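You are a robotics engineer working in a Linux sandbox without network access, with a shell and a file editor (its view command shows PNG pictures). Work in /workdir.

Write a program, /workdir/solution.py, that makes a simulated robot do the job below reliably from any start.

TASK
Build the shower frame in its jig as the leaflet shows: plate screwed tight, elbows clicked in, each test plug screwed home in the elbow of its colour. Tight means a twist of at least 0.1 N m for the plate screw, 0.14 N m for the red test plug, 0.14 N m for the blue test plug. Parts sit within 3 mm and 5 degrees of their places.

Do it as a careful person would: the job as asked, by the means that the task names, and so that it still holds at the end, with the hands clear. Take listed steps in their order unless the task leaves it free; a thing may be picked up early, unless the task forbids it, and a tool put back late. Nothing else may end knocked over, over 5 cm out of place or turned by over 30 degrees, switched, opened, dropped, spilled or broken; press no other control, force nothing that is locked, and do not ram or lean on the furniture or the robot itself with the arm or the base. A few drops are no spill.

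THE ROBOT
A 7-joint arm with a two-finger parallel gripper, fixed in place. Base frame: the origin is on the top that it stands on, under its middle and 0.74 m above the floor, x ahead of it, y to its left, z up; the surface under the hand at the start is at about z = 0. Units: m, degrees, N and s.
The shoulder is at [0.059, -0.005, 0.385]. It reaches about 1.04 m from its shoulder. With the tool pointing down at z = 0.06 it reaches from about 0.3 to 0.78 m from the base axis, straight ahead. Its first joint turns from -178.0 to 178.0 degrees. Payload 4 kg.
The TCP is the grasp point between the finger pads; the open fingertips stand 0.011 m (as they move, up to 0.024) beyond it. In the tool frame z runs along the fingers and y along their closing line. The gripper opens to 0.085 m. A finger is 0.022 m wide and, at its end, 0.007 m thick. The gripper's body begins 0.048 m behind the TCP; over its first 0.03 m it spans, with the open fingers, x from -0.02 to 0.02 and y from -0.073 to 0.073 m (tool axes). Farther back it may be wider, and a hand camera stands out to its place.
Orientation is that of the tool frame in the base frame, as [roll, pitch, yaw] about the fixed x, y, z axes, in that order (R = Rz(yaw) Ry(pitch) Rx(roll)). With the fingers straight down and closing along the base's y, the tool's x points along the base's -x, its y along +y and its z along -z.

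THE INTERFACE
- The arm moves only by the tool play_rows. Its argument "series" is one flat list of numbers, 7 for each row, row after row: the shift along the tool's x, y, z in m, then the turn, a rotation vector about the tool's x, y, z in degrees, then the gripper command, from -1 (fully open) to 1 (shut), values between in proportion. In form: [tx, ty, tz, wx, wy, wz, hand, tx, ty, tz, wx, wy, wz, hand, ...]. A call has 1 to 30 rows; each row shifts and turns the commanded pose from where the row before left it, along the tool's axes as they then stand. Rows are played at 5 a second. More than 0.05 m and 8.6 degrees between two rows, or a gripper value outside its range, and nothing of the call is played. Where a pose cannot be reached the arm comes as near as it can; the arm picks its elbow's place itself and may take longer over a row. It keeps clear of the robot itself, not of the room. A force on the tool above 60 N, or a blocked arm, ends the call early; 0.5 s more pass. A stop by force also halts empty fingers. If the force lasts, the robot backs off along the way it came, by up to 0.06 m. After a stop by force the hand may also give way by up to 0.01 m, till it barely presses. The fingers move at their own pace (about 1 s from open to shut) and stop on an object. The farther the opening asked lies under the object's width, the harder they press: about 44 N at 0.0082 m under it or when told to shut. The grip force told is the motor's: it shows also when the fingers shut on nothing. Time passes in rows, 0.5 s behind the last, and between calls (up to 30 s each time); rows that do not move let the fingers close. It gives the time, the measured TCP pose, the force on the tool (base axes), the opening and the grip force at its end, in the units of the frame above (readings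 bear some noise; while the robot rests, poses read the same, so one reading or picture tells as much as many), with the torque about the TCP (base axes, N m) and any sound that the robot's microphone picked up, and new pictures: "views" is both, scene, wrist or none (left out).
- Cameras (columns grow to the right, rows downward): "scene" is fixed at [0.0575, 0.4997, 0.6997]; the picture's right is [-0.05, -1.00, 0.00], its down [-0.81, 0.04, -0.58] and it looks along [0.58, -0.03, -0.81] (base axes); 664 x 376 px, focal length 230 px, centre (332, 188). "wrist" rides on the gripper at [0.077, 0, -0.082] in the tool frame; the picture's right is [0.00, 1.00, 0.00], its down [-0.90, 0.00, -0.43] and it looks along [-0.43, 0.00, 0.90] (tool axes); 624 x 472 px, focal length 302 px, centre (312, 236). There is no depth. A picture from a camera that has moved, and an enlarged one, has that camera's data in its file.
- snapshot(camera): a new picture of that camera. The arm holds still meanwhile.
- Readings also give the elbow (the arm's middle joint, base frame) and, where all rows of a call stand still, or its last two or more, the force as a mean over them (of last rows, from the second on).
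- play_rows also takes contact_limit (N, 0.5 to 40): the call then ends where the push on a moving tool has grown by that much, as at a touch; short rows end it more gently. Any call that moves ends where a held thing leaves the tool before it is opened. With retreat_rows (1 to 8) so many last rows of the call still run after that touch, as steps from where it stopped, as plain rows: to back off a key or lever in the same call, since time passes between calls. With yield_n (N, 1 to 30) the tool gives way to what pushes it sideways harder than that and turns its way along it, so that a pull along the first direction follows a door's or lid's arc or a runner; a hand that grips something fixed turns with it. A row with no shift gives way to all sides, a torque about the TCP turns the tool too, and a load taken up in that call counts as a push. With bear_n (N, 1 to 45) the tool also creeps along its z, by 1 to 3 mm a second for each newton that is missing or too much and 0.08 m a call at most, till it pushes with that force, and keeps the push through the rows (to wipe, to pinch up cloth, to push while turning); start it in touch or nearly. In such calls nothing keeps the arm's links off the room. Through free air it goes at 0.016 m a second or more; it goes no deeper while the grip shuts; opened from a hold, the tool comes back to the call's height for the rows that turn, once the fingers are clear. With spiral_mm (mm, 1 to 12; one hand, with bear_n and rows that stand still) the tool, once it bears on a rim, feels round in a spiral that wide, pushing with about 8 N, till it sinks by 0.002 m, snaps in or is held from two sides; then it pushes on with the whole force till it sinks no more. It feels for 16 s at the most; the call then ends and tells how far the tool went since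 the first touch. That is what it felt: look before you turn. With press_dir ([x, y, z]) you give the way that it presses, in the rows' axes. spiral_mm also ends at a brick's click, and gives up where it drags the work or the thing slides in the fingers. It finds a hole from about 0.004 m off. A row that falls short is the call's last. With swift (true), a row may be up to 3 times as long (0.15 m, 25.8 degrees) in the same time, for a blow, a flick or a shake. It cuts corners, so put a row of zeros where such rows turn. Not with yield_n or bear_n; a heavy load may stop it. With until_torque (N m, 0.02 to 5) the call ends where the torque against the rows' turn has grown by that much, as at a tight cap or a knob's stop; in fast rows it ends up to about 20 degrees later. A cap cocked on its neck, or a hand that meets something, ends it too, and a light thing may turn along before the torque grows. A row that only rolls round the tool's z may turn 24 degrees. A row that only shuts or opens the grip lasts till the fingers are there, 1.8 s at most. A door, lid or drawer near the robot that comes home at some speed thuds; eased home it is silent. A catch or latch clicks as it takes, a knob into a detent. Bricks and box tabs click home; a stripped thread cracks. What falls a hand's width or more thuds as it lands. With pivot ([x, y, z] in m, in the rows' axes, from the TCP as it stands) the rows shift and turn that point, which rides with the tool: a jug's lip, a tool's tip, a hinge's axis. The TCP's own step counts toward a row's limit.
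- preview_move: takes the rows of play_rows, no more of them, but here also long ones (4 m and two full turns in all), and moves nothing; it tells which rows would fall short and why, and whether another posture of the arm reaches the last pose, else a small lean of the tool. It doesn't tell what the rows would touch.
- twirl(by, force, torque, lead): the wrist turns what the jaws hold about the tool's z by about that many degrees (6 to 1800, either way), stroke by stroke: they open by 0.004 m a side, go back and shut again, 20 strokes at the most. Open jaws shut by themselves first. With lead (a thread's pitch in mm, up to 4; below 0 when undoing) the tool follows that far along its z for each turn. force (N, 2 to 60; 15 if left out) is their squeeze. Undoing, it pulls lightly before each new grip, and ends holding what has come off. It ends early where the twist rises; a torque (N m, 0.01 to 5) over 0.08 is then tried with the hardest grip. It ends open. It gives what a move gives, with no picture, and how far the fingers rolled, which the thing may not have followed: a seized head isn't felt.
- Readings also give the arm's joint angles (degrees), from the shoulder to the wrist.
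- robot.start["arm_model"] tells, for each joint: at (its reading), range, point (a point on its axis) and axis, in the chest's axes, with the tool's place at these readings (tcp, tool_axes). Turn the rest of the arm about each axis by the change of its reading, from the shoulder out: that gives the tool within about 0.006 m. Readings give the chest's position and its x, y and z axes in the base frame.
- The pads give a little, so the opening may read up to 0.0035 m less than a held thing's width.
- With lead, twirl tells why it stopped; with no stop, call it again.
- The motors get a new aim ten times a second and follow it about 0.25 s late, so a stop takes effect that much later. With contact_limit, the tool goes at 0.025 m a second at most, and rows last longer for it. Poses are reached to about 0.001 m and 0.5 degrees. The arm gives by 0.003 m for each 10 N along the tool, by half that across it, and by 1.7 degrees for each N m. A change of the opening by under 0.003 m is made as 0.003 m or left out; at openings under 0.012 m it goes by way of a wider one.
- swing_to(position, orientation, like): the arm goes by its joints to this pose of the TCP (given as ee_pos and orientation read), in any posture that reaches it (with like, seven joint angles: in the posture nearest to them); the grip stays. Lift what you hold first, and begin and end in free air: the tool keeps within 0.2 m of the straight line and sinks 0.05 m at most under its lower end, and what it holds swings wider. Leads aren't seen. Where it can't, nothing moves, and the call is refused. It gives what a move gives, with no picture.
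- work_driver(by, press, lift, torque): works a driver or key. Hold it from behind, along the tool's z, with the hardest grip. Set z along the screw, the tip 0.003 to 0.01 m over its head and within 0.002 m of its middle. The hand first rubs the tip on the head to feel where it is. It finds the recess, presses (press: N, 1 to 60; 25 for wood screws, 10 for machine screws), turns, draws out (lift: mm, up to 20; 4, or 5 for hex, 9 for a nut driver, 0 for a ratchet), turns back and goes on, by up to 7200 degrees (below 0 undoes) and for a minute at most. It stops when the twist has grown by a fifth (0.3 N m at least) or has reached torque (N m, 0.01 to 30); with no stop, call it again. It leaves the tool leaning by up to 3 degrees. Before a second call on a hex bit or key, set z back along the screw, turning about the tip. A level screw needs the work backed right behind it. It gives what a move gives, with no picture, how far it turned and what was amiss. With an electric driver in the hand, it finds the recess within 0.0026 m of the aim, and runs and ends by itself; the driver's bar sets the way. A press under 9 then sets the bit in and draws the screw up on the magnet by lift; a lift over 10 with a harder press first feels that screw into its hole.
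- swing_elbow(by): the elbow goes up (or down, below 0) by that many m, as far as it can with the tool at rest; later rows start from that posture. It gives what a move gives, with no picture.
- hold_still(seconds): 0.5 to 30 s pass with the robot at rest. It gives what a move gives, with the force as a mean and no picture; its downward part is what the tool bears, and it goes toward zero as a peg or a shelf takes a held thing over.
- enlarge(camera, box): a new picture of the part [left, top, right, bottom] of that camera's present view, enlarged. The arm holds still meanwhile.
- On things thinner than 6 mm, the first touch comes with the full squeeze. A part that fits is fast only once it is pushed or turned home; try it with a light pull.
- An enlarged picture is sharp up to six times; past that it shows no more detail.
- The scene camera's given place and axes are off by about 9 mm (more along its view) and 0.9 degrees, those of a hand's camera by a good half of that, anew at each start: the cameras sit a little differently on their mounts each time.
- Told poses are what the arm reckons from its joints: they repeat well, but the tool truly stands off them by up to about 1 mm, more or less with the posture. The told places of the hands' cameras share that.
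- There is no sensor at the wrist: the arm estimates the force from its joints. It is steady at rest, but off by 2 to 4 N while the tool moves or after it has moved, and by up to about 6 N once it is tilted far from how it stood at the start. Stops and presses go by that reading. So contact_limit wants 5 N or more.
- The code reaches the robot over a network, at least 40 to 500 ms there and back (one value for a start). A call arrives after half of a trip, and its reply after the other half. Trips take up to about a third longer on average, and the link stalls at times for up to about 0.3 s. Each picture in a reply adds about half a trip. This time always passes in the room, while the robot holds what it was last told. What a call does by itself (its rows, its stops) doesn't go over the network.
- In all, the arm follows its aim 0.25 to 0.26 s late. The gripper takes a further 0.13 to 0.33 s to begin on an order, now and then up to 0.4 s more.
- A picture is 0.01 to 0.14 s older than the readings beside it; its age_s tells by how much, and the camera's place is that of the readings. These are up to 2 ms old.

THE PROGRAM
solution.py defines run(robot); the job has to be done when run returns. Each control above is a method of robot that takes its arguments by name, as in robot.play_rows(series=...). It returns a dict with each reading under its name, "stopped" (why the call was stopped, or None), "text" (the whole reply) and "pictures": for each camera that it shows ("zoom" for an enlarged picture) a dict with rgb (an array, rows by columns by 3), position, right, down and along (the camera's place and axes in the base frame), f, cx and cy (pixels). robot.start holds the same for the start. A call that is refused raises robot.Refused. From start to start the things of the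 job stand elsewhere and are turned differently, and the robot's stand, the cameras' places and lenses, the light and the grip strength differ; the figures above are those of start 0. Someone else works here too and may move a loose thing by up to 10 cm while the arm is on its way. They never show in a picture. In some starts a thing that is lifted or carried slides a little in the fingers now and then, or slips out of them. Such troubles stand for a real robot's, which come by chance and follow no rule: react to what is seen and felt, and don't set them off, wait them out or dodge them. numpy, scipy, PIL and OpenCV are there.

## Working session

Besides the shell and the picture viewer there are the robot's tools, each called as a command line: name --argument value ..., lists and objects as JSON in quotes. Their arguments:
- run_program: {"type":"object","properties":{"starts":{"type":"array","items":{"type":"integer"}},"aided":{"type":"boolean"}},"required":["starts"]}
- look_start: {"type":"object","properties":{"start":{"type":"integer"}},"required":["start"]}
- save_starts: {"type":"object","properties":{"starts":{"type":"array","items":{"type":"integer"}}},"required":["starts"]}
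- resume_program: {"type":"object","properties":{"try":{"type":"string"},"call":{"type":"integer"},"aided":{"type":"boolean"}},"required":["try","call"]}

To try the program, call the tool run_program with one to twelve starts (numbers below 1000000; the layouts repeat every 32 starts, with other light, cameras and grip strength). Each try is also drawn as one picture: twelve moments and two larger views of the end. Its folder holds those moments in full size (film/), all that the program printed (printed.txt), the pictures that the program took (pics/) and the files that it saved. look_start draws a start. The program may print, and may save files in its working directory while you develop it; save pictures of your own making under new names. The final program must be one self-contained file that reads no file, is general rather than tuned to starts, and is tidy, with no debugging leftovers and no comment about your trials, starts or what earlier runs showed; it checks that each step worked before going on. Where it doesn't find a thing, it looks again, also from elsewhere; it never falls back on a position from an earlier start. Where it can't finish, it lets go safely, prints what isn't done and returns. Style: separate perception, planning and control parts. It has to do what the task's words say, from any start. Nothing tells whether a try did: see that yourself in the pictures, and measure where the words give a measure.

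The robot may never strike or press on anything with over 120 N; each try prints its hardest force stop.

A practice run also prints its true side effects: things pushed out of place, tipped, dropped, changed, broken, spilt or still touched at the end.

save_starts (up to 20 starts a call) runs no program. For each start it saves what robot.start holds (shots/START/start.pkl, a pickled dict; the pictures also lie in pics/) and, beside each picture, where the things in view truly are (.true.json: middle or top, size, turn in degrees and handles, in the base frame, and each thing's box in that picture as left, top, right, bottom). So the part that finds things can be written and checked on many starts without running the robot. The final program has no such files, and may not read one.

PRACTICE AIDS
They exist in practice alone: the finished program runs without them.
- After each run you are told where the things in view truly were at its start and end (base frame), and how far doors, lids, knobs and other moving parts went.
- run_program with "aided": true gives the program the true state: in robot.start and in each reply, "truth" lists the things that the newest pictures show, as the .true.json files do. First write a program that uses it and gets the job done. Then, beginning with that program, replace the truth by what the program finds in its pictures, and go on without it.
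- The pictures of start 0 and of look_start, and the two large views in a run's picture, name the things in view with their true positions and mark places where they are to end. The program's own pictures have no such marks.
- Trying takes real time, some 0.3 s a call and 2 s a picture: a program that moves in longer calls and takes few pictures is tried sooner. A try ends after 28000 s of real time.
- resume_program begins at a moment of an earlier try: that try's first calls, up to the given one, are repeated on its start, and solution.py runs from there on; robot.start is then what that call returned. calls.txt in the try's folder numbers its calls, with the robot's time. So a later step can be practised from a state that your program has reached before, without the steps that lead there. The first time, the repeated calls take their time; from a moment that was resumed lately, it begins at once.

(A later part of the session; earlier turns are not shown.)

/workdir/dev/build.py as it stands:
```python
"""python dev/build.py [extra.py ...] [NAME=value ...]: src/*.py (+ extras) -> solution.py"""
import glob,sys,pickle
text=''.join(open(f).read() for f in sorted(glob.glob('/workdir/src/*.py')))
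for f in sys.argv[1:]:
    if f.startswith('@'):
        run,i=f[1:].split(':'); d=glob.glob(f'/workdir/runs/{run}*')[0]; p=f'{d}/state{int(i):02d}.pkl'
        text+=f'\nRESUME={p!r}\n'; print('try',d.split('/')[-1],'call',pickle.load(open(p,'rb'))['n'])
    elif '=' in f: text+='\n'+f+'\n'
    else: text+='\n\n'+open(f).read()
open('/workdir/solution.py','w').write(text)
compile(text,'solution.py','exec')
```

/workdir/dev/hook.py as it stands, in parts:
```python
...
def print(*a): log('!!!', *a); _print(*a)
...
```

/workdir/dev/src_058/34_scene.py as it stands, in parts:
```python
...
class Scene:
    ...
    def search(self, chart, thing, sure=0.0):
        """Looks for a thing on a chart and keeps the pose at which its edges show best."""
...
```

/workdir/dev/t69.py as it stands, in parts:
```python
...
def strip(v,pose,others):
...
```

View /workdir/runs/062_start246/film.png

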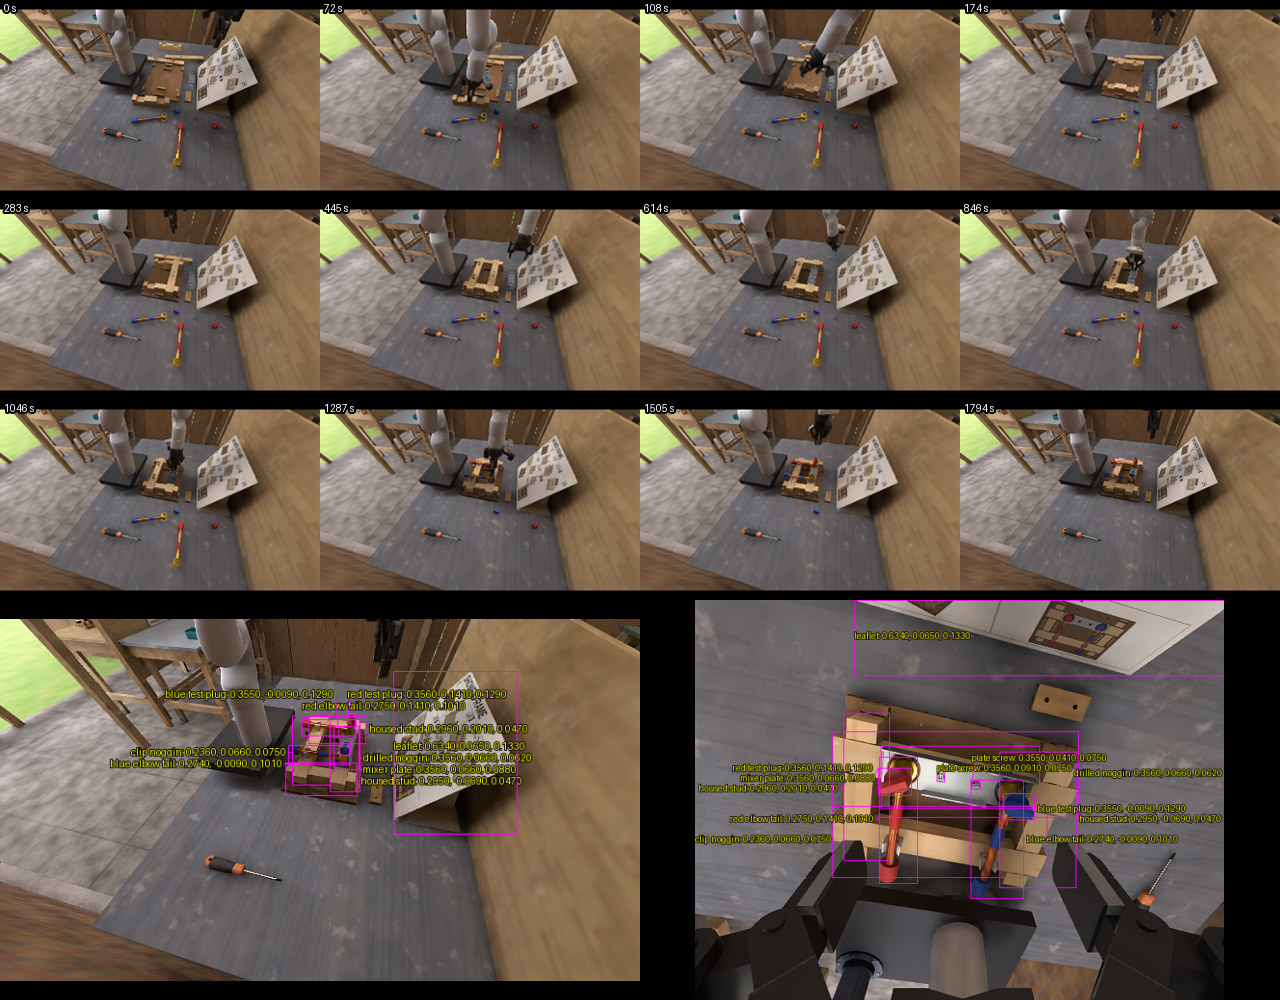

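```bash
cd /workdir && ls runs/062_start246/pics | wc -l; ls runs/062_start246/pics | head -8; f=$(ls runs/062_start246/pics/*.json | head -3 | tail -1); cat $f; echo; awk '{print $4}' runs/062_start246/calls.txt | sort | uniq -c; sed -n 150,330p runs/062_start246/calls.txt | awk '{printf "%s:%s:%s  ", $1,$2,substr($4,1,5)} END{print ""}'; ls src dev | head -120; cat dev/hook.py
```

```text
380
000_scene.json
000_scene.png
000_wrist.json
000_wrist.png
004_wrist.json
004_wrist.png
006_wrist.json
006_wrist.png
{"position": [0.0704, 0.3467, 0.4598], "right": [0.1939, 0.966, 0.1712], "down": [0.9676, -0.217, 0.1284], "along": [0.1612, 0.1407, -0.9769], "f": 301.7, "cx": 312.0, "cy": 236.0, "age_s": 0.019}
     83 enlarge
    571 play_rows
    105 snapshot
    159 swing_to
150:305.5:play_  151:308.7:swing  152:310.7:play_  153:313.2:play_  154:314.4:play_  155:316.2:play_  156:317.7:play_  157:321.9:swing  158:325.9:swing  159:326.2:snaps  160:329.9:swing  161:330.1:snaps  162:336.6:swing  163:336.8:snaps  164:340.6:swing  165:340.7:snaps  166:348.4:swing  167:348.5:snaps  168:350.2:play_  169:352.2:swing  170:353.8:play_  171:353.9:snaps  172:355.4:play_  173:358.8:play_  174:360.9:play_  175:362.6:play_  176:362.7:snaps  177:365.1:play_  178:368.9:swing  179:369.0:snaps  180:370.8:swing  181:372.4:play_  182:372.5:snaps  183:374.4:play_  184:379.5:play_  185:380.7:play_  186:382.5:play_  187:383.9:play_  188:387.5:swing  189:387.6:snaps  190:394.1:swing  191:394.2:snaps  192:397.6:swing  193:397.7:snaps  194:401.6:swing  195:401.7:snaps  196:408.5:swing  197:408.6:snaps  198:414.5:swing  199:414.6:snaps  200:418.5:swing  201:418.6:snaps  202:425.4:swing  203:425.5:snaps  204:435.1:swing  205:435.2:snaps  206:437.3:swing  207:437.4:snaps  208:445.1:swing  209:445.2:snaps  210:446.7:play_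  211:448.1:swing  212:449.9:play_  213:450.0:snaps  214:451.5:play_  215:453.5:play_  216:455.5:play_  217:457.1:play_  218:457.1:snaps  219:459.6:play_  220:462.0:swing  221:462.2:snaps  222:464.1:play_  223:464.2:snaps  224:466.2:play_  225:468.0:play_  226:469.7:play_  227:471.5:play_  228:473.1:play_  229:475.3:swing  230:475.4:snaps  231:482.2:swing  232:482.3:snaps  233:485.1:swing  234:486.7:play_  235:486.9:enlar  236:490.7:play_  237:496.4:swing  238:498.0:play_  239:498.1:enlar  240:502.2:play_  241:506.3:swing  242:507.9:play_  243:508.1:enlar  244:512.2:play_  245:516.0:swing  246:517.6:play_  247:517.7:enlar  248:519.4:play_  249:522.1:swing  250:523.8:play_  251:523.9:enlar  252:527.0:play_  253:528.8:swing  254:530.6:play_  255:530.7:enlar  256:534.7:play_  257:540.1:swing  258:541.7:play_  259:541.8:enlar  260:543.2:play_  261:546.6:swing  262:548.4:play_  263:548.5:enlar  264:552.5:play_  265:555.4:swing  266:557.0:play_  267:557.1:snaps  268:559.2:swing  269:559.3:snaps  270:571.0:swing  271:572.6:play_  272:572.7:enlar  273:576.5:play_  274:578.1:play_  275:578.2:enlar  276:579.7:play_  277:581.5:play_  278:583.7:play_  279:585.1:play_  280:586.7:play_  281:586.8:enlar  282:589.2:play_  283:592.6:swing  284:594.8:play_  285:597.6:play_  286:598.8:play_  287:600.6:play_  288:604.6:play_  289:606.4:play_  290:606.5:enlar  291:609.5:play_  292:611.0:play_  293:614.5:swing  294:617.7:swing  295:619.7:play_  296:619.8:enlar  297:621.4:play_  298:623.1:play_  299:625.1:play_  300:626.8:play_  301:628.3:play_  302:628.5:enlar  303:631.7:play_  304:635.4:swing  305:638.8:swing  306:641.0:play_  307:641.1:enlar  308:642.7:play_  309:645.1:play_  310:646.3:play_  311:648.1:play_  312:650.1:play_  313:651.4:play_  314:654.2:swing  315:654.3:snaps  316:656.3:swing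  317:656.4:enlar  318:661.2:swing  319:663.0:play_  320:663.1:enlar  321:665.1:play_  322:666.7:play_  323:666.8:enlar  324:668.3:play_  325:670.1:play_  326:671.5:play_  327:673.1:play_  328:673.2:enlar  329:675.5:play_  330:677.4:swing  
dev:
D.py
F.py
G
H
L
Q
R
S.py
SL
_e.py
ba0.py
blind.py
build.py
cand_058.py
cand_061.py
drill.py
drill2.py
e1.py
e10.py
e11.py
e12.py
e13.py
e14.py
e15.py
e16.py
e17.py
e2.py
e3.py
e4.py
e5.py
e6.py
e7.py
e8.py
e9.py
ed.py
fake.py
good_052.py
good_058.py
hook.py
inject.py
kin0.py
layouts.pkl
lib0.py
m1.py
m2.py
m3.py
m4.py
mont.py
mount0.pkl
p0.py
plate_log.py
slack.py
src_058
st.py
t1.py
t10.py
t11.py
t12.py
t13.py
t14.py
t15.py
t16.py
t17.py
t18.py
t19.py
t2.py
t20.py
t21.py
t22.py
t23.py
t24.py
t25.py
t26.py
t27.py
t28.py
t29.py
t3.py
t30.py
t31.py
t32.py
t33.py
t34.py
t35.py
t36.py
t37.py
t38.py
t39.py
t3b.py
t4.py
t40.py
t41.py
t42.py
t43.py
t44.py
t45.py
t46.py
t47.py
t48.py
t49.py
t5.py
t50.py
t51.py
t52.py
t53.py
t54.py
t55.py
t56.py
t57.py
t58.py
t59.py
t6.py
t60.py
t61.py
t62.py
t63.py
t64.py
t65.py
t66.py
t67.py
# ---- development harness (never part of the final program)
import pickle, sys, traceback, os, time, base64, zlib
np.set_printoptions(suppress=True, linewidth=200, precision=2)
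RESUME = None
STOP = None
def log(*a):
    with open('log.txt', 'a') as f: f.write(' '.join(map(str, a)) + '\n')
def show(p):
    return f"({p[0,3]*1e3:.1f} {p[1,3]*1e3:.1f} {p[2,3]*1e3:.1f} y{heading(p[:3,0]):.2f} t{angle_between(p[:3,2],EZ):.1f})"
class Spy:
    def __init__(s, robot): s._r = robot; s.start = robot.start; s.Refused = robot.Refused; s.n = 0; s.truth = []
    def __getattr__(s, name):
        def f(**k):
            s.n += 1
            try: r = getattr(s._r, name)(**k)
            except s.Refused as e: log(f'  #{s.n} {name} REFUSED', k, e); s.n -= 1; raise
            if r.get('truth'): s.truth = r['truth']
            if 'ee_pos' in r:
                o = {a: np.round(b).astype(int).tolist() if a == 'like' else b for a, b in k.items() if a not in ('series', 'position', 'orientation')}
                extra = [l for l in r['text'].splitlines() if l.split(':')[0] not in KNOWN]
                log(f"  #{s.n} {name} {len(k.get('series', []))//7} {o or ''} t{r['time_s']} {np.round(np.array(r['ee_pos'])*1e3,1).tolist()} {r['orientation']} F{r['force']} T{r['torque']} w{r['gripper_width']*1e3:.1f} g{r['gripper_force']:.0f} q{np.round(r['joint angles']).astype(int).tolist()} ez{r['elbow'][2]:.2f}", *extra)
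            elif 'heard' in r or 'heard' in r.get('text', ''): log(f'  #{s.n} {name} heard', r.get('heard'))
            return r
        return f
KNOWN = {'stops so far','time_s','ee_pos','orientation','force','mean force','torque','gripper_width','gripper_force','joint angles','elbow','chest position','chest axes',"joints allow a turn about the tool's z of"}
_fit = fit; FITS = [0]; B = [None]
def fit(shape, pose, views, slack, others=(), frame=None, free=False, effort=9000):
    r = _fit(shape, pose, views, slack, others, frame, free, effort)
    who = sys._getframe(1).f_code.co_name
    if not free and who not in ('<genexpr>', '<listcomp>', 'settled', 'search', 'screw_poses', 'confirm_screw'):
        name = ([t.name for t in B[0].scene.things if t.shape is shape] + ['?'])[0]
        d = inv(pose) @ r.pose; FITS[0] += 1
        if who == 'look_round': log(f' round {name} s{r.support:.2f} n{r.count}')
        elif len(views) < 5 and r.support > 0.15 or who in ('refit', 'weigh_up'):
            log(f" fit{FITS[0]} {who} {name} s{r.support:.2f} n{r.count} {show(r.pose)} d{d[:3,3]*1e3}{np.degrees(rotvec(d))}")
            pickle.dump((name, pose, r.pose, [(v.picture, v.tool, v.opening, v.load and (v.load.thing.name, v.load.hold)) for v in views], B[0].camera.mount, slack, frame,
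                         {t.name: t.pose for t in B[0].scene.things}), open(f'fit{FITS[0]:03d}.pkl', 'wb'))
    return r
_weigh = Handler.weigh_up
def weigh_up(s, view):
    before = s.load.hold
    try: _weigh(s, view)
    finally:
        FITS[0] += 1; t = s.load.thing; d = inv(before) @ s.load.hold; r = _fit(t.shape, view.tool @ s.load.hold, [view], np.zeros(6))
        log(f" fit{FITS[0]} weigh {t.name} s{r.support:.2f} n{r.count} d{d[:3,3]*1e3}{np.degrees(rotvec(d))}")
        pickle.dump((t.name, view.tool @ before, view.tool @ s.load.hold, [(view.picture, view.tool, view.opening, None)], s.camera.mount, None, None, {}), open(f'fit{FITS[0]:03d}.pkl', 'wb'))
Handler.weigh_up = weigh_up
_print = print
def print(*a): log('!!!', *a); _print(*a)
_same = looks_the_same
def looks_the_same(*a):
    r = _same(*a); log('  same', r); return r
_hunt = Looker.hunt; HUNTS = [0]
def truth_of(spy, thing):
    return [f"{t['name']} {t['centre']} {t['yaw']} t{t['tilt']};" for t in spy.truth if t['name'].split()[-1] in thing.name or 'tail' in t['name'] and 'elbow' in thing.name]
def hunt(s, thing):
    log(' hunt', thing.name, thing.pose is not None and show(thing.pose))
    try: _hunt(s, thing)
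    finally: log('  truth', *truth_of(s.arm.robot, thing))
    log(' found', show(thing.pose), 'middle', thing.middle * 1e3)
Looker.hunt = hunt
def dump_views(kind, scene, thing, views, *args):
    args = args[:2]
    HUNTS[0] += 1; log(f'  {kind} hunt{HUNTS[0]:02d}', *args)
    pickle.dump((kind, thing.name, args, [(v.picture, v.tool, v.opening) for v in views], views[0].camera.mount, {t.name: t.pose for t in scene.things},
                 scene.level, scene.bench_colour, thing.colours, B[0].arm.robot.truth), open(f'hunt{HUNTS[0]:02d}.pkl', 'wb'))
def spy_on(kind):
    old = getattr(Scene, kind)
    def new(s, views, thing, *args):
        dump_views(kind, s, thing, views, *args); t = time.process_time(); r = old(s, views, thing, *args); log('   ->', r, f'cpu {time.process_time() - t:.0f}'); return r
    setattr(Scene, kind, new)
spy_on('guess'); spy_on('search_anyhow')
_poses, _confirm = Scene.screw_poses, Scene.confirm_screw
def screw_poses(s, screw, point, view):
    dump_views('screw', s, screw, [view], point); r = _poses(s, screw, point, view); log('   ->', *map(show, r)); return r
def confirm_screw(s, screw, poses, views):
    dump_views('confirm', s, screw, views, poses[0][:3, 3]); r = _confirm(s, screw, poses, views); log(f'   => {r:.2f}', show(screw.pose), *truth_of(B[0].arm.robot, screw)); return r
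Scene.screw_poses, Scene.confirm_screw = screw_poses, confirm_screw
def save_state(b, spy, i):
    st = dict(n=spy.n, i=i, mount=b.camera.mount, aim=b.arm.aim, order=b.arm.order, reach=b.reach.__dict__,
              things=[(t.name, t.pose, (t.riding, t.lost, t.colours)) for t in b.scene.things], studs=[t.name for t in b.scene.studs],
              scene={k: getattr(b.scene, k) for k in ('level', 'bench_colour')}, lens=b.first_picture, specks=b.specks,
              load=b.load and (b.load.thing.name, b.load.hold, b.load.width),
              overview=[])
    pickle.dump(st, open(f'state{i:02d}.pkl', 'wb'))
def run(robot):
    spy = Spy(robot); first = 0
    if RESUME:
        st = pickle.load(open(RESUME, 'rb'))
        Reach.__init__ = lambda s, start: s.__dict__.update(st['reach'])
        spy.start = dict(robot.start, pictures={'wrist': st['lens']})
    b = B[0] = Builder(spy)
    if RESUME:
        spy.n, first = st['n'], st['i']; b.camera.mount, b.arm.aim, b.arm.order = st['mount'], st['aim'], st['order']
        by = {t.name: t for t in b.scene.things}
        for n, p, ip in st['things']:
            by[n].pose = p
            if ip: by[n].riding, by[n].lost, by[n].colours = ip
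        b.scene.studs = [by[n] for n in st['studs']]; b.scene.__dict__.update(st['scene'])
        b.overview = [View(p, T, w, b.camera) for p, T, w in st['overview']]
        b.specks = st.get('specks', [])
        if st['load']: b.load = Load(by[st['load'][0]], *st['load'][1:])
    try:
        for i, (name, step) in enumerate(b.steps()):
            if i < first: continue
            if i: save_state(b, spy, i)
            if i == STOP: break
            log(f'=== {i} {name} (call {spy.n}, cpu {time.process_time():.0f})'); ok = b.attempt(name, step)
            log(f'  truth', *[f"{t['name']} {t['centre']} {t['yaw']} t{t['tilt']};" for t in spy.truth])
            if not ok: raise Trouble('GAVE UP ' + name)
            if i == 0:
                pickle.dump([(v.picture, v.tool, v.opening) for v in b.overview], open('survey.pkl', 'wb'))
                log('level', b.scene.level, *[f'\n   {t.name} {show(t.pose) if t.pose is not None else None}' for t in b.scene.things])
        else: save_state(b, spy, i + 1); b.withdraw(); _print('BUILT')
    except Exception:
        save_state(b, spy, 99); log(traceback.format_exc()); print(traceback.format_exc().splitlines()[-1])
```

```bash
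cd /workdir && cp dev/cand_061.py dev/good_062.py && rm -rf dev/src_062 && cp -r src dev/src_062 && python dev/build.py dev/hook.py && tail -3 solution.py
```

```text
        else: save_state(b, spy, i + 1); b.withdraw(); _print('BUILT')
    except Exception:
        save_state(b, spy, 99); log(traceback.format_exc()); print(traceback.format_exc().splitlines()[-1])
```

run_program --starts '[246,242]' --aided true

```text
start 246: the program ran to its end; ended at 1669 s after 876 calls; force stops 0; side effects: none; picture: runs/063_start246/film.png
truly, at the start (base frame, m): housed stud middle [0.255, 0.508, 0.032], turned -1.0 degrees; housed stud middle [0.26, -0.167, 0.032], turned 7.0 degrees; drilled noggin middle [0.409, 0.371, 0.016], turned 9.0 degrees; clip noggin middle [0.247, 0.281, 0.029], turned 0.0 degrees; mixer plate middle [0.493, 0.132, 0.01], turned -89.0 degrees; plate screw middle [0.449, 0.001, 0.004], turned -53.0 degrees; red elbow tail middle [0.458, -0.362, 0.02], turned -180.0 degrees; red test plug middle [0.633, -0.233, 0.019], turned 53.0 degrees; plate screw middle [0.54, -0.198, 0.004], turned 17.0 degrees; blue elbow tail middle [0.281, -0.272, 0.02], turned -69.0 degrees; blue test plug middle [0.421, -0.198, 0.019], turned -16.0 degrees; leaflet middle [0.634, 0.065, 0.133], turned -90.0 degrees
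truly, at the end (base frame, m): housed stud middle [0.296, 0.201, 0.047], turned 0.0 degrees; housed stud middle [0.295, -0.069, 0.047], turned 0.0 degrees; drilled noggin middle [0.356, 0.066, 0.062], turned 90.0 degrees; clip noggin middle [0.236, 0.066, 0.075], turned 90.0 degrees; mixer plate middle [0.355, 0.067, 0.088], turned -90.0 degrees; plate screw middle [0.356, 0.041, 0.075], turned -88.0 degrees; red elbow tail middle [0.274, 0.142, 0.101], turned -90.0 degrees; red test plug middle [0.355, 0.142, 0.129], turned 119.0 degrees; plate screw middle [0.356, 0.091, 0.075], turned -87.0 degrees; blue elbow tail middle [0.275, -0.008, 0.101], turned -90.0 degrees; blue test plug middle [0.355, -0.008, 0.129], turned -90.0 degrees; leaflet middle [0.64, 0.061, 0.133], turned -88.0 degrees
BUILT

start 242: the program ran to its end; ended at 1881 s after 940 calls; force stops 0; side effects: none; picture: runs/063_start242/film.png
truly, at the start (base frame, m): housed stud middle [0.146, 0.693, 0.032], turned -171.0 degrees; housed stud middle [0.257, -0.001, 0.032], turned -7.0 degrees; drilled noggin middle [0.244, 0.573, 0.016], turned 15.0 degrees; clip noggin middle [0.307, 0.439, 0.029], turned 7.0 degrees; mixer plate middle [0.494, 0.25, 0.01], turned -89.0 degrees; red elbow tail middle [0.575, -0.159, 0.02], turned 178.0 degrees; red test plug middle [0.51, -0.108, 0.019], turned -119.0 degrees; plate screw middle [0.521, -0.036, 0.004], turned -82.0 degrees; blue elbow tail middle [0.261, -0.124, 0.02], turned -66.0 degrees; blue test plug middle [0.449, -0.012, 0.019], turned -109.0 degrees; leaflet middle [0.634, 0.215, 0.133], turned -90.0 degrees
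truly, at the end (base frame, m): housed stud middle [0.296, 0.35, 0.047], turned 180.0 degrees; housed stud middle [0.295, 0.08, 0.047], turned 0.0 degrees; drilled noggin middle [0.355, 0.215, 0.062], turned 90.0 degrees; clip noggin middle [0.235, 0.215, 0.075], turned 90.0 degrees; mixer plate middle [0.356, 0.214, 0.088], turned -90.0 degrees; plate screw middle [0.356, 0.24, 0.075], turned 32.0 degrees; red elbow tail middle [0.275, 0.29, 0.101], turned -91.0 degrees; red test plug middle [0.356, 0.289, 0.129], turned 180.0 degrees; plate screw middle [0.355, 0.19, 0.075], turned 63.0 degrees; blue elbow tail middle [0.274, 0.14, 0.101], turned -91.0 degrees; blue test plug middle [0.355, 0.139, 0.129], turned 122.0 degrees; leaflet middle [0.634, 0.215, 0.133], turned -90.0 degrees
red elbow clicked in: the red elbow has left the fingers
BUILT
```

```bash
cd /workdir && python dev/build.py && cmp solution.py dev/good_062.py && echo clean-restored; L=runs/063_start246/log.txt; grep -n -E "^===|!!!" $L | cut -c1-120; grep -n -o -E "leaflet \[[^;]*;" $L | uniq -f1 | head -20
```

```text
clean-restored
1:=== 0 survey of the bench (call 0, cpu 0)
32:=== 1 right stud in the jig (call 25, cpu 14)
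67:=== 2 left stud in the jig (call 57, cpu 16)
100:=== 3 drilled noggin on the studs (call 89, cpu 18)
132:=== 4 clip noggin on the studs (call 119, cpu 21)
190:=== 5 mixer plate on the drilled noggin (call 172, cpu 32)
218:=== 6 first plate screw in its insert (call 199, cpu 35)
316:=== 7 second plate screw in its insert (call 280, cpu 53)
397:=== 8 first plate screw run down (call 355, cpu 69)
462:=== 9 second plate screw run down (call 411, cpu 70)
524:=== 10 mixer plate square and first plate screw tight (call 464, cpu 71)
588:=== 11 second plate screw tight (call 521, cpu 72)
644:=== 12 red elbow clicked in (call 572, cpu 72)
691:=== 13 blue elbow clicked in (call 615, cpu 76)
734:=== 14 red test plug in its elbow (call 655, cpu 79)
761:=== 15 red test plug tight (call 679, cpu 88)
844:=== 16 blue test plug in its elbow (call 760, cpu 101)
873:=== 17 blue test plug tight (call 786, cpu 103)
955:=== 18 inspection of the frame (call 866, cpu 116)
66:leaflet [0.634, 0.065, 0.133] -90.0 t0;
760:leaflet [0.64, 0.061, 0.133] -88.0 t0;
```

```bash
cd /workdir && python - <<'E'
import re,numpy as np
for run in ('063_start246','063_start242'):
    print(run)
    step=''
    for l in open(f'runs/{run}/log.txt'):
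        if l.startswith('==='): step=l.strip()[:50]
        m=re.search(r' F\[([^\]]*)\]',l)
        if m:
            F=np.array(list(map(float,m.group(1).split(','))))
            if np.hypot(F[0],F[1])>9 or abs(F[2])>32: print(step,'|',l.strip()[:230])
E
```

```text
063_start246
=== 12 red elbow clicked in (call 572, cpu 72) | #613 play_rows 7 {'bear_n': 35} t1116.3 [355.8, 142.8, 144.8] [-180.0, -0.1, 25.8] F[-4.5, -3.0, 34.3] T[-0.16, 0.39, 0.03] w19.6 g2 q[26, 30, 0, 128, -1, 21, 1] ez0.75 heard: snap
=== 13 blue elbow clicked in (call 615, cpu 76) | #653 play_rows 7 {'bear_n': 35} t1186.5 [357.0, -8.1, 144.9] [180.0, -0.2, -1.7] F[-4.6, 0.1, 35.0] T[0.04, 0.07, 0.13] w17.8 g9 q[-2, 29, 0, 134, 1, 17, -1] ez0.75 heard: snap
063_start242
=== 12 red elbow clicked in (call 562, cpu 69) | #661 play_rows 7 {'bear_n': 35} t1302.5 [355.7, 289.4, 144.4] [-180.0, -0.2, 44.5] F[-6.2, -6.4, 33.4] T[0.02, 0.03, 0.19] w19.9 g3 q[44, 36, -1, 112, 1, 31, 0] ez0.72 heard: snap
=== 13 blue elbow clicked in (call 663, cpu 112) | #701 play_rows 7 {'bear_n': 35} t1381.5 [356.4, 137.2, 144.2] [179.8, -0.3, 25.0] F[-4.5, -6.2, 34.5] T[-0.17, -0.27, 0.15] w17.3 g4 q[25, 30, 0, 129, 0, 20, 0] ez0.75 heard: snap
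```

```bash
cd /workdir && L=runs/063_start246/log.txt; sed -n '734,760p' $L | cut -c1-250; echo; sed -n '132,218p' $L | cut -c1-220
```

```text
=== 14 red test plug in its elbow (call 655, cpu 79)
  #656 play_rows 1  t1191.9 [355.8, -8.2, 187.2] [180.0, -0.1, -1.8] F[0.9, -0.8, -0.5] T[0.15, 0.01, -0.23] w85.1 g0 q[-2, 21, -1, 132, 0, 27, 0] ez0.78
  #657 swing_to 0 {'like': [27, 19, 0, 127, 0, 34, -31]} t1194.3 [338.2, 142.3, 212.1] [179.8, 0.0, -4.0] F[-0.6, 0.0, -0.7] T[0.08, -0.18, -0.18] w85.1 g0 q[26, 19, -1, 127, 1, 34, -32] ez0.78
 fit142 refit red elbow s0.66 n408 (355.1 141.7 82.1 y-179.50 t0.0) d[0.18 0.64 0.  ][ 0.    0.   -0.07]
  #659 play_rows 18  t1204.7 [646.4, -253.3, 252.2] [-179.8, 0.1, -52.1] F[1.9, 1.6, -0.4] T[-0.1, 0.33, -0.04] w85.1 g0 q[-18, 53, 13, 52, -11, 76, -23] ez0.64
 round screw stand s0.79 n260
 round blue test plug s0.61 n147
  #661 play_rows 14  t1209.5 [631.7, -233.0, 115.9] [180.0, 0.0, -129.0] F[2.3, -1.4, 0.8] T[0.28, 0.4, 0.19] w85.1 g0 q[-10, 60, 28, 67, -28, 59, -89] ez0.59
 fit145 refit red test plug s0.68 n278 (632.7 -233.5 -1.8 y53.54 t0.0) d[-0.75  0.05 -1.4 ][0.   0.   2.48]
  #663 play_rows 1  t1211.7 [631.8, -233.0, 116.0] [180.0, 0.0, -128.9] F[2.2, -1.4, 0.8] T[0.3, 0.4, 0.18] w29.0 g0 q[-10, 60, 28, 67, -28, 59, -89] ez0.59
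  #664 play_rows 6  t1213.6 [632.1, -233.0, 70.2] [179.9, 0.0, -126.5] F[1.4, 0.2, -0.2] T[0.02, 0.1, 0.02] w29.0 g0 q[-10, 64, 26, 67, -29, 55, -87] ez0.56
 fit146 refit red test plug s0.70 n221 (632.8 -233.3 -2.0 y53.73 t0.0) d[ 0.3  -0.01 -0.27][0.   0.   0.19]
  #666 play_rows 4  t1215.2 [633.1, -232.7, 70.1] [179.9, 0.0, -126.5] F[0.9, 0.0, -0.1] T[-0.04, 0.03, -0.01] w29.0 g0 q[-10, 64, 26, 67, -29, 55, -87] ez0.56
  #667 play_rows 9 {'contact_limit': 9} t1217.6 [632.8, -234.0, 40.1] [179.9, 0.0, -126.5] F[0.5, 1.7, 1.5] T[-0.25, 0.07, 0.22] w29.0 g0 q[-11, 67, 25, 66, -30, 52, -86] ez0.54
  #668 play_rows 1  t1219.2 [632.8, -233.9, 40.0] [179.9, 0.0, -126.0] F[1.3, 0.4, 0.5] T[-0.1, 0.15, 0.2] w10.1 g47 q[-11, 67, 25, 66, -30, 52, -86] ez0.54
  #669 play_rows 5  t1220.8 [633.1, -233.4, 52.9] [180.0, 0.0, -126.0] F[0.3, -0.4, 0.1] T[-0.06, -0.02, -0.08] w10.1 g47 q[-11, 66, 25, 67, -29, 53, -86] ez0.55
 fit147 weigh red test plug s0.63 n122 d[-0.92 -0.29  2.84][ 0.08 -0.57  0.36]
  #671 play_rows 8  t1223.8 [633.4, -233.7, 224.2] [179.9, 0.0, -126.0] F[1.4, -0.1, -0.9] T[0.13, 0.09, -0.11] w10.1 g47 q[-10, 53, 29, 61, -24, 72, -90] ez0.64
  #672 swing_to 0 {'like': [26, 23, 0, 126, 1, 31, -87]} t1228.0 [354.7, 142.3, 194.3] [180.0, -0.6, -60.2] F[0.8, -0.5, 0.7] T[0.27, 0.15, -0.04] w10.1 g46 q[28, 23, 2, 126, 0, 31, -86] ez0.77
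  #673 play_rows 5  t1229.6 [354.4, 142.7, 174.5] [180.0, -0.7, -60.3] F[0.5, 0.2, 2.7] T[0.07, 0.04, 0.12] w10.1 g47 q[28, 26, 2, 127, 0, 27, -86] ez0.76
 fit148 weigh red test plug s0.65 n121 d[ 0.15  0.01 -0.09][-0.01 -0.44  0.05]
  #675 play_rows 5  t1231.5 [354.6, 142.6, 165.1] [180.0, -0.7, -60.3] F[0.4, -0.4, 2.3] T[0.15, 0.1, 0.26] w10.1 g47 q[28, 27, 2, 128, -1, 25, -86] ez0.76
  #676 play_rows 7 {'contact_limit': 6} t1233.5 [354.4, 142.1, 157.1] [179.9, -1.1, -60.3] F[-0.1, -0.1, 1.5] T[0.03, 0.08, 0.14] w10.1 g48 q[29, 28, 3, 128, 0, 24, -86] ez0.75
  #677 play_rows 1  t1234.7 [354.4, 142.1, 157.1] [179.9, -1.1, -60.3] F[-0.3, -0.2, 1.6] T[0.04, 0.07, 0.13] w19.6 g0 q[29, 28, 3, 128, 0, 24, -86] ez0.75
  #678 play_rows 6  t1236.5 [354.8, 142.1, 207.5] [179.9, -1.1, -60.3] F[-0.5, 1.5, -0.1] T[-0.2, 0.07, -0.09] w19.6 g0 q[29, 21, 3, 125, 0, 34, -86] ez0.78
 fit149 refit red test plug s0.73 n240 (354.8 142.4 113.6 y119.36 t0.0) d[ 0.74 -0.06 -1.57][ 0.    0.   -0.64]
  truth housed stud [0.296, 0.201, 0.047] 0.0 t0; housed stud [0.296, -0.069, 0.047] 0.0 t0; drilled noggin [0.356, 0.066, 0.062] 90.0 t0; clip noggin [0.236, 0.066, 0.075] 90.0 t0; mixer plate [0.356, 0.067, 0.088] -90.0 t0; red elbow tail [0.274, 0

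=== 4 clip noggin on the studs (call 119, cpu 21)
  #120 swing_to 0 {'like': [71, 14, 0, 128, 25, 36, -91]} t233.8 [237.8, 279.7, 248.2] [179.9, -14.9, -0.4] F[0.9, 0.3, -0.3] T[0.12, 0.05, -0.05] w85.1 g0 q[69, 14, -2, 127, 25, 36, -91] ez0.79
 fit30 refit clip noggin s0.77 n530 (247.6 281.0 0.6 y-0.25 t0.0) d[-0.13 -0.17  0.95][ 0.    0.   -0.02]
  #122 play_rows 1  t235.4 [238.0, 279.6, 248.2] [179.9, -14.8, -0.4] F[0.9, 0.3, -0.2] T[0.11, 0.05, -0.05] w61.2 g0 q[69, 14, -2, 127, 25, 36, -91] ez0.79
  #123 swing_to 0 {'like': [76, 24, -1, 132, -46, 10, -29]} t240.0 [107.5, 385.2, 188.1] [-162.0, 2.2, 4.4] F[-2.2, 1.7, -0.9] T[-0.21, -0.23, -0.06] w61.2 g0 q[76, 24, -2, 132, -43, 10, -32] ez0.77
  #124 swing_to 0 {'like': [84, 34, 0, 137, -116, -17, 33]} t244.3 [170.5, 281.3, 125.6] [-179.8, -15.0, -0.3] F[-1.6, 0.2, 0.7] T[0.03, -0.11, -0.03] w61.2 g0 q[82, 34, -2, 137, -114, -17, 31] ez0.73
  #125 play_rows 5  t245.9 [170.4, 280.9, 90.6] [179.9, -14.9, -0.3] F[-0.4, 0.6, 1.3] T[0.03, 0.01, 0.17] w61.2 g0 q[96, 41, 17, 138, -92, -4, 8] ez0.70
 fit31 refit clip noggin s0.83 n274 (247.7 280.6 0.5 y-0.26 t0.0) d[ 0.15 -0.38 -0.08][ 0.    0.   -0.01]
  #127 play_rows 4  t247.6 [170.5, 281.1, 89.5] [179.9, -14.9, -0.3] F[-1.7, 1.5, 0.3] T[-0.14, -0.21, 0.13] w61.2 g0 q[93, 41, 13, 138, -90, -6, 6] ez0.70
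  #128 play_rows 12 {'contact_limit': 9} t250.6 [170.5, 280.6, 44.3] [180.0, -14.9, -0.3] F[-0.6, 0.3, 0.5] T[-0.02, 0.13, 0.0] w61.2 g0 q[80, 50, -4, 137, -64, -20, -20] ez0.65
  #129 play_rows 1  t252.7 [170.2, 280.9, 44.5] [180.0, -14.9, -0.4] F[-1.0, 0.3, 2.0] T[-0.1, -0.24, -0.13] w44.8 g46 q[81, 50, -4, 137, -64, -20, -20] ez0.66
  #130 play_rows 5  t254.3 [169.7, 281.3, 56.2] [-179.9, -14.7, -0.4] F[1.4, -0.4, -2.5] T[0.04, 0.5, -0.17] w44.8 g45 q[82, 48, -2, 138, -67, -17, -18] ez0.67
 fit32 weigh clip noggin s0.76 n227 d[ 0.25 -0.15  0.12][-0.06 -0.18 -0.02]
  #132 play_rows 5  t256.7 [169.8, 281.3, 129.2] [-179.8, -15.2, -0.4] F[-0.1, -0.7, -2.9] T[0.24, 0.22, -0.14] w44.8 g46 q[82, 33, -2, 137, -115, -18, 32] ez0.74
  #133 swing_to REFUSED {'position': [0.2794509889228972, 0.3791481415272873, 0.12923557833233607], 'orientation': [-179.93760515324388, -14.715891374752914, 59.866227165398826], 'like': [59.92143545840249, 36.4322024072
  #133 play_rows 13  t260.5 [279.7, 378.3, 129.5] [179.8, -14.9, 59.7] F[-0.3, 1.7, -2.5] T[-0.51, 0.14, 0.06] w44.8 g46 q[65, 36, 7, 124, -38, 7, 37] ez0.72
  #134 play_rows 7  t262.5 [278.7, 378.7, 64.0] [-179.9, -14.9, 60.1] F[0.2, 1.1, -1.0] T[-0.35, 0.28, 0.1] w44.8 g46 q[55, 47, -6, 124, -36, -7, 38] ez0.67
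  #135 play_rows 11 {'contact_limit': 7} t265.4 [279.3, 379.6, 44.6] [-179.9, -15.1, 60.1] F[-0.7, 0.9, -0.8] T[-0.24, -0.04, 0.16] w44.8 g46 q[53, 51, -9, 123, -35, -11, 37] ez0.65 stopped in row 11: the force on the to
  #136 play_rows 1  t266.7 [279.5, 379.6, 44.5] [-179.9, -15.0, 60.1] F[-2.0, 0.2, -0.8] T[0.05, -0.22, 0.02] w55.3 g0 q[53, 50, -9, 123, -35, -10, 37] ez0.65
  #137 play_rows 6  t268.5 [279.0, 379.2, 94.2] [-179.9, -15.0, 60.2] F[0.4, 1.3, -1.1] T[-0.1, 0.15, 0.03] w55.3 g0 q[59, 42, -2, 124, -37, -1, 37] ez0.70
 hunt clip noggin (318.0 447.2 1.0 y60.24 t0.4)
  #138 play_rows 1  t269.9 [278.9, 379.2, 94.2] [-179.9, -15.0, 59.7] F[0.6, 1.2, -0.6] T[-0.08, 0.17, 0.04] w85.1 g0 q[59, 42, -1, 124, -37, -1, 37] ez0.70
  #139 swing_to 0 {'like': [60, 38, 0, 74, 0, 68, 0]} t274.4 [335.4, 474.8, 292.4] [180.0, -0.2, 59.8] F[-0.6, 1.6, -2.0] T[-0.34, -0.15, -0.02] w85.1 g0 q[60, 38, 0, 74, 0, 68, 0] ez0.72
  #141 swing_to 0 {'like': [57, 35, 0, 78, 0, 66, -57]} t278.2 [350.1, 445.5, 292.4] [-179.8, -0.1, -0.1] F[-0.3, 0.4, 1.1] T[-0.12, 0.15, 0.09] w85.1 g0 q[57, 35, 0, 78, 0, 66, -57] ez0.73
  #143 swing_to 0 {'like': [63, 36, 0, 78, 0, 67, 57]} t285.2 [302.5, 476.0, 292.3] [-179.9, 0.1, 120.2] F[0.3, -1.5, -0.1] T[0.31, 0.05, 0.07] w85.1 g0 q[63, 36, 1, 78, 0, 67, 58] ez0.73
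  #145 swing_to 0 {'like': [60, 16, 0, 116, 0, 28, 0]} t289.1 [290.0, 394.9, 288.1] [-179.8, -19.9, 60.1] F[-0.2, 1.7, 0.7] T[-0.25, 0.08, -0.01] w85.1 g0 q[59, 16, -1, 116, -1, 28, 1] ez0.79
 fit33 merit ? s0.62 n1066 (317.8 447.1 -0.4 y60.36 t0.0) d[0. 0. 0.][0. 0. 0.]
 fit34 merit ? s0.17 n1108 (329.7 468.0 -0.4 y60.36 t0.0) d[ 0. -0.  0.][ 0.  0. -0.]
 fit35 merit ? s0.24 n1050 (307.2 428.3 -0.4 y60.36 t0.0) d[-0. -0.  0.][ 0.  0. -0.]
  truth drilled noggin [0.356, 0.066, 0.062] 90.0 t0; clip noggin [0.318, 0.447, 0.029] 60.0 t0;
 found (317.8 447.1 -0.4 y60.36 t0.0) middle [317.76 447.06  28.12]
  #147 swing_to 0 {'like': [60, 38, 0, 80, 0, 61, 0]} t292.8 [329.2, 465.0, 253.3] [180.0, 0.1, 59.9] F[-0.4, -2.0, 0.0] T[0.25, -0.16, -0.03] w85.1 g0 q[60, 38, 0, 80, 0, 61, 0] ez0.71
 fit36 refit clip noggin s0.80 n519 (317.9 447.2 0.9 y60.32 t0.0) d[ 0.18 -0.11  1.27][ 0.    0.   -0.04]
  #149 play_rows 1  t294.6 [329.1, 464.8, 253.0] [180.0, 0.1, 59.9] F[-0.5, -2.0, 0.1] T[0.26, -0.16, -0.03] w65.1 g0 q[60, 38, 0, 80, 0, 61, 0] ez0.71
  #150 swing_to 0 {'like': [60, 66, 0, 57, 0, 81, 0]} t296.6 [320.5, 451.4, 104.5] [-179.9, 23.9, 60.4] F[0.5, 1.2, 0.2] T[-0.2, 0.16, 0.27] w65.1 g0 q[60, 66, 0, 58, 0, 81, 1] ez0.56
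  #151 play_rows 5  t298.2 [320.4, 451.6, 90.2] [-179.9, 23.9, 60.5] F[-0.8, 0.2, 0.0] T[-0.05, -0.03, 0.23] w65.1 g0 q[60, 67, 0, 58, 0, 80, 1] ez0.55
 fit37 refit clip noggin s0.82 n399 (317.7 447.0 0.1 y60.42 t0.0) d[-0.26  0.1  -0.8 ][0.  0.  0.1]
  #153 play_rows 4  t299.8 [320.4, 451.7, 89.5] [-179.9, 23.8, 60.5] F[0.6, 0.0, 0.1] T[-0.02, 0.15, 0.16] w65.1 g0 q[60, 67, 0, 58, 0, 80, 0] ez0.55
  #154 play_rows 14 {'contact_limit': 9} t303.2 [320.4, 451.2, 30.0] [-179.9, 23.9, 60.5] F[-0.2, -0.7, 0.1] T[0.07, -0.04, 0.07] w65.1 g0 q[60, 73, 0, 56, 0, 75, 0] ez0.51
  #155 play_rows 1  t305.3 [320.0, 451.1, 29.8] [179.8, 24.0, 60.3] F[0.4, -0.4, -0.3] T[0.15, -0.04, -0.07] w44.8 g46 q[60, 73, 0, 56, 0, 75, 0] ez0.51
  #156 play_rows 5  t306.9 [319.7, 450.7, 42.0] [179.8, 24.1, 60.3] F[-0.2, -0.2, -2.3] T[-0.02, 0.01, -0.22] w44.8 g46 q[60, 72, 0, 57, 0, 76, 0] ez0.52
 fit38 weigh clip noggin s0.77 n273 d[-0.28 -0.04  0.17][-0.12  0.06 -0.09]
  #158 play_rows 6  t309.3 [320.3, 450.8, 134.5] [179.8, 24.1, 60.3] F[0.0, -0.6, -5.2] T[-0.23, 0.08, -0.2] w44.8 g46 q[60, 63, 0, 57, 0, 84, 0] ez0.57
  #159 swing_to 0 {'like': [58, 34, 0, 127, 19, 41, 15]} t313.3 [236.3, 161.3, 150.8] [179.8, 24.1, 89.9] F[-0.8, -0.8, -4.0] T[0.12, -0.1, 0.0] w44.8 g46 q[58, 34, 0, 127, 20, 41, 14] ez0.73
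  #161 swing_to 0 {'like': [48, 35, 0, 141, 36, 27, 6]} t315.3 [236.4, 70.4, 134.7] [180.0, 23.9, 90.0] F[0.8, -0.1, -1.3] T[0.07, 0.3, 0.11] w44.8 g46 q[48, 35, 0, 141, 36, 28, 6] ez0.73
  #162 play_rows 5  t316.9 [236.7, 70.5, 120.8] [-179.9, 23.9, 90.1] F[-1.2, -0.1, -1.4] T[0.04, -0.1, 0.34] w44.8 g45 q[49, 38, 2, 141, 38, 24, 4] ez0.72
 fit39 weigh clip noggin s0.77 n272 d[ 0.02  0.08 -0.11][ 0.12 -0.05  0.  ]
 fit40 refit second stud s0.74 n20 (295.7 -69.4 14.9 y0.09 t0.0) d[-0.55 -0.15 -0.15][0.   0.   0.01]
 fit41 refit first stud s0.80 n58 (297.8 200.8 15.5 y0.09 t0.0) d[1.31 0.33 0.41][0.   0.   0.12]
  #164 play_rows 5  t318.9 [236.8, 70.3, 111.1] [179.6, 23.8, 89.8] F[0.2, 0.2, -1.2] T[0.0, 0.13, 0.19] w44.8 g46 q[51, 40, 4, 142, 40, 21, 2] ez0.71
  #165 play_rows 21 {'contact_limit': 10} t323.7 [236.8, 70.9, 75.5] [179.8, 24.5, 89.8] F[1.8, 0.8, 9.3] T[-0.47, 0.33, 0.18] w44.8 g46 q[55, 48, 9, 141, 43, 14, -2] ez0.67
  #166 play_rows 1  t325.3 [236.9, 71.2, 75.7] [179.8, 24.4, 89.8] F[-0.5, -0.3, 0.3] T[-0.02, -0.06, 0.08] w54.2 g0 q[55, 48, 9, 141, 43, 14, -2] ez0.67
  #167 play_rows 6  t327.1 [237.5, 70.8, 122.9] [179.9, 23.8, 89.4] F[-1.6, -2.1, -1.4] T[0.11, -0.15, -0.05] w54.2 g0 q[48, 37, 1, 141, 38, 25, 4] ez0.72
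  #168 play_rows 1  t328.7 [237.5, 70.8, 122.8] [179.9, 23.9, 89.4] F[-1.5, -2.1, -1.4] T[0.11, -0.17, -0.06] w85.1 g0 q[48, 37, 1, 141, 38, 25, 4] ez0.72
  #169 swing_to 0 {'like': [25, -6, 0, 134, 0, 52, 55]} t332.3 [241.7, 86.0, 299.0] [-180.0, 0.1, 80.5] F[-0.2, 0.0, -0.5] T[-0.1, -0.08, -0.1] w85.1 g0 q[26, -6, 1, 134, 0, 52, 55] ez0.80
  #171 swing_to 0 {'like': [15, -7, 0, 135, 0, 52, -55]} t338.8 [252.6, 51.1, 299.3] [-179.8, 0.0, -39.3] F[-0.5, 1.6, 1.5] T[-0.32, 0.08, -0.06] w85.1 g0 q[9, -7, -4, 135, -1, 52, -52] ez0.80
 fit42 refit clip noggin s0.76 n1136 (237.0 66.5 46.2 y90.00 t0.1) d[ 0.74  0.09 -0.1 ][ 0.09 -0.04  0.33]
  truth housed stud [0.296, 0.201, 0.047] 0.0 t0; housed stud [0.296, -0.069, 0.047] 0.0 t0; drilled noggin [0.356, 0.066, 0.062] 90.0 t0; clip noggin [0.237, 0.066, 0.075] 90.0 t0; mixer plate [0.493, 0.132, 0.01] -89.0
=== 5 mixer plate on the drilled noggin (call 172, cpu 32)
  #173 swing_to 0 {'like': [14, 31, 0, 97, 0, 52, -57]} t341.8 [510.6, 114.5, 243.1] [-179.9, 0.1, -42.8] F[-1.0, 0.8, 0.2] T[-0.17, -0.13, 0.16] w85.1 g0 q[15, 31, 1, 97, -1, 52, -56] ez0.75
 round screw stand s0.68 n261
  #175 swing_to 0 {'like': [20, 38, 0, 102, 0, 39, 72]} t349.6 [493.3, 154.7, 163.1] [180.0, 0.1, 91.6] F[-0.6, -0.6, 0.9] T[0.11, -0.16, 0.11] w85.1 g0 q[18, 38, -2, 102, 2, 40, 70] ez0.72
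 fit44 refit mixer plate s0.73 n799 (492.8 131.5 -2.7 y-88.48 t0.0) d[ 0.69 -0.19 -2.36][ 0.    0.   -0.02]
  #177 play_rows 1  t351.1 [493.4, 154.8, 163.4] [180.0, 0.1, 91.5] F[-0.6, -0.6, 1.0] T[0.09, -0.17, 0.1] w68.3 g0 q[18, 38, -2, 102, 2, 40, 70] ez0.72
  #178 swing_to 0 {'like': [17, 45, 0, 106, 0, 30, 75]} t352.5 [492.7, 131.9, 101.3] [180.0, 0.1, 91.5] F[1.3, 1.2, 1.7] T[-0.13, 0.21, 0.18] w68.3 g0 q[15, 45, -2, 105, 3, 30, 72] ez0.68
  #179 play_rows 6  t354.3 [492.7, 131.8, 44.8] [180.0, 0.1, 91.5] F[0.4, -0.1, 0.9] T[0.1, 0.08, 0.21] w68.3 g0 q[16, 52, -2, 105, 4, 23, 71] ez0.64
 fit45 refit mixer plate s0.70 n749 (492.9 131.7 -0.7 y-88.55 t0.0) d[-0.16  0.13  2.08][ 0.    0.   -0.07]
  #181 play_rows 4  t355.9 [492.9, 131.7, 47.3] [179.9, 0.1, 91.5] F[0.7, 0.2, -0.6] T[0.02, 0.12, 0.07] w68.3 g0 q[16, 52, -2, 105, 4, 23, 71] ez0.65
  #182 play_rows 7 {'contact_limit': 9} t357.9 [493.0, 131.7, 24.3] [180.0, 0.1, 91.5] F[1.9, 0.3, 1.5] T[-0.1, 0.36, 0.2] w68.3 g0 q[16, 55, -2, 105, 4, 20, 71] ez0.63
  #183 play_rows 1  t359.8 [492.7, 131.7, 23.4] [180.0, 0.1, 91.6] F[0.0, 0.2, 1.6] T[-0.78, 0.13, 0.11] w52.2 g46 q[16, 55, -2, 105, 4, 20, 71] ez0.63
  #184 play_rows 5  t361.4 [492.6, 131.8, 35.6] [180.0, 0.1, 91.6] F[1.1, 0.3, -6.0] T[-0.1, 0.17, -0.06] w52.2 g46 q[16, 53, -1, 105, 2, 22, 73] ez0.64
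 fit46 weigh mixer plate s0.64 n704 d[ 0.25 -0.21  0.11][ 0.04 -0.03  0.11]
  #186 play_rows 6  t363.8 [492.9, 131.4, 128.8] [180.0, 0.1, 91.5] F[-1.5, 0.6, -3.6] T[-0.08, -0.19, -0.18] w52.2 g46 q[15, 42, -2, 105, 3, 34, 72] ez0.70
  #187 swing_to 0 {'like': [15, 27, 0, 140, 0, 13, 75]} t366.2 [315.5, 65.6, 143.2] [-179.8, 0.1, 90.0] F[-0.7, 0.7, -2.7] T[-0.06, -0.04, -0.08] w52.2 g46 q[12, 27, -2, 140, 5, 14, 71] ez0.76
  #189 play_rows 6  t368.2 [356.4, 65.6, 121.7] [-180.0, 0.0, 90.0] F[0.2, -1.1, -3.4] T[0.09, 0.06, 0.08] w52.2 g46 q[11, 33, -1, 133, 3, 13, 75] ez0.74
 fit47 weigh mixer plate s0.62 n704 d[ 0.01  0.01 -0.04][0.09 0.01 0.03]
 fit48 refit drilled noggin s0.87 n117 (356.8 65.7 46.1 y89.84 t0.0) d[0.03 0.03 0.06][ 0.    0.   -0.04]
  #191 play_rows 5  t370.2 [356.7, 65.7, 107.0] [-180.0, 0.0, 90.0] F[0.6, 1.8, -1.7] T[-0.26, 0.13, 0.12] w52.2 g45 q[12, 36, -1, 134, 3, 10, 75] ez0.73
  #192 play_rows 6 {'contact_limit': 10} t372.1 [357.2, 66.6, 101.3] [-180.0, 0.0, 90.1] F[0.1, 1.0, 3.4] T[0.35, 0.21, 0.09] w52.2 g45 q[12, 37, -1, 134, 3, 9, 74] ez0.72
  #193 play_rows 1  t373.6 [356.9, 66.5, 101.3] [-180.0, 0.0, 90.0] F[1.5, -0.5, -0.4] T[0.05, 0.22, -0.02] w62.3 g0 q[12, 37, -1, 134, 3, 9, 74] ez0.72
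  #194 play_rows 6  t375.4 [356.9, 66.0, 149.9] [179.9, 0.0, 90.0] F[-0.6, 0.5, -1.9] T[-0.01, -0.03, -0.2] w62.3 g0 q[10, 28, -2, 132, 3, 20, 74] ez0.76
  #195 play_rows 1  t376.9 [356.8, 66.0, 149.8] [179.9, 0.0, 89.5] F[-0.2, 0.1, -1.7] T[0.08, 0.05, -0.18] w85.1 g0 q[11, 28, -2, 132, 3, 20, 74] ez0.76
  #196 swing_to 0 {'like': [13, 13, 0, 125, 0, 41, 90]} t378.9 [357.9, 67.4, 248.5] [179.8, 0.2, 102.3] F[-0.6, 0.6, -0.8] T[-0.1, -0.15, -0.1] w85.1 g0 q[11, 13, -2, 125, 1, 41, 89] ez0.79
  #198 swing_to 0 {'like': [12, 13, 0, 125, 0, 41, -30]} t385.9 [358.2, 64.4, 248.1] [-179.9, -0.1, -17.5] F[0.3, 0.4, 0.6] T[0.06, 0.06, 0.14] w85.1 g0 q[12, 13, 0, 125, 0, 41, -29] ez0.79
 fit49 refit mixer plate s0.69 n1774 (356.8 66.8 76.8 y-90.00 t0.3) d[-1.08 -0.02 -1.3 ][-0.21 -0.22  0.16]
  truth housed stud [0.296, 0.201, 0.047] 0.0 t0; housed stud [0.296, -0.069, 0.047] 0.0 t0; drilled noggin [0.356, 0.066, 0.062] 90.0 t0; clip noggin [0.237, 0.066, 0.075] 90.0 t0; mixer plate [0.357, 0.067, 0.088] -90.
=== 6 first plate screw in its insert (call 199, cpu 35)
```

```bash
cd /workdir && wc -l src/*.py && grep -n -i "leaflet" src/*.py
```

```text
   249 src/10_geometry.py
   163 src/20_parts.py
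    50 src/22_patterns.py
   252 src/30_perception.py
   113 src/32_finding.py
   132 src/33_tumbled.py
   211 src/34_scene.py
   438 src/40_planning.py
   129 src/42_grasps.py
   110 src/50_control.py
   475 src/60_skills.py
   413 src/70_job.py
  2735 total
src/20_parts.py:105:def leaflet_shape():
src/20_parts.py:106:    """The leaflet leans back along +x from its foot at the origin."""
src/22_patterns.py:38:def leaflet_pattern():
src/34_scene.py:30:        self.leaflet = Thing("leaflet", leaflet_shape(), leaflet_pattern(), range(-90, 90, 2), (8, 20, 2))
src/34_scene.py:43:        self.things = [self.jig, self.leaflet, self.drilled_noggin, self.clip_noggin, *self.studs, self.stand,
src/34_scene.py:57:                       if other not in (thing, self.jig, self.leaflet, *self.screws) and other.pose is not None
src/34_scene.py:152:        on_top = inside(-5 * MM, self.leaflet, self.driver, *self.plugs.values()) & ~inside(6 * MM)
src/34_scene.py:181:        borne = min(spine[:, 2].min() - self.level, *(gaps[thing].min() for thing in gaps if thing is not self.leaflet)) < 8 * MM
src/40_planning.py:158:                 for other, girth in ((scene.room, (0.12, 0.06)), (scene.leaflet.shape, (0.06, 0.085))) if shape is other]
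src/70_job.py:4:# The job, in the leaflet's order
```

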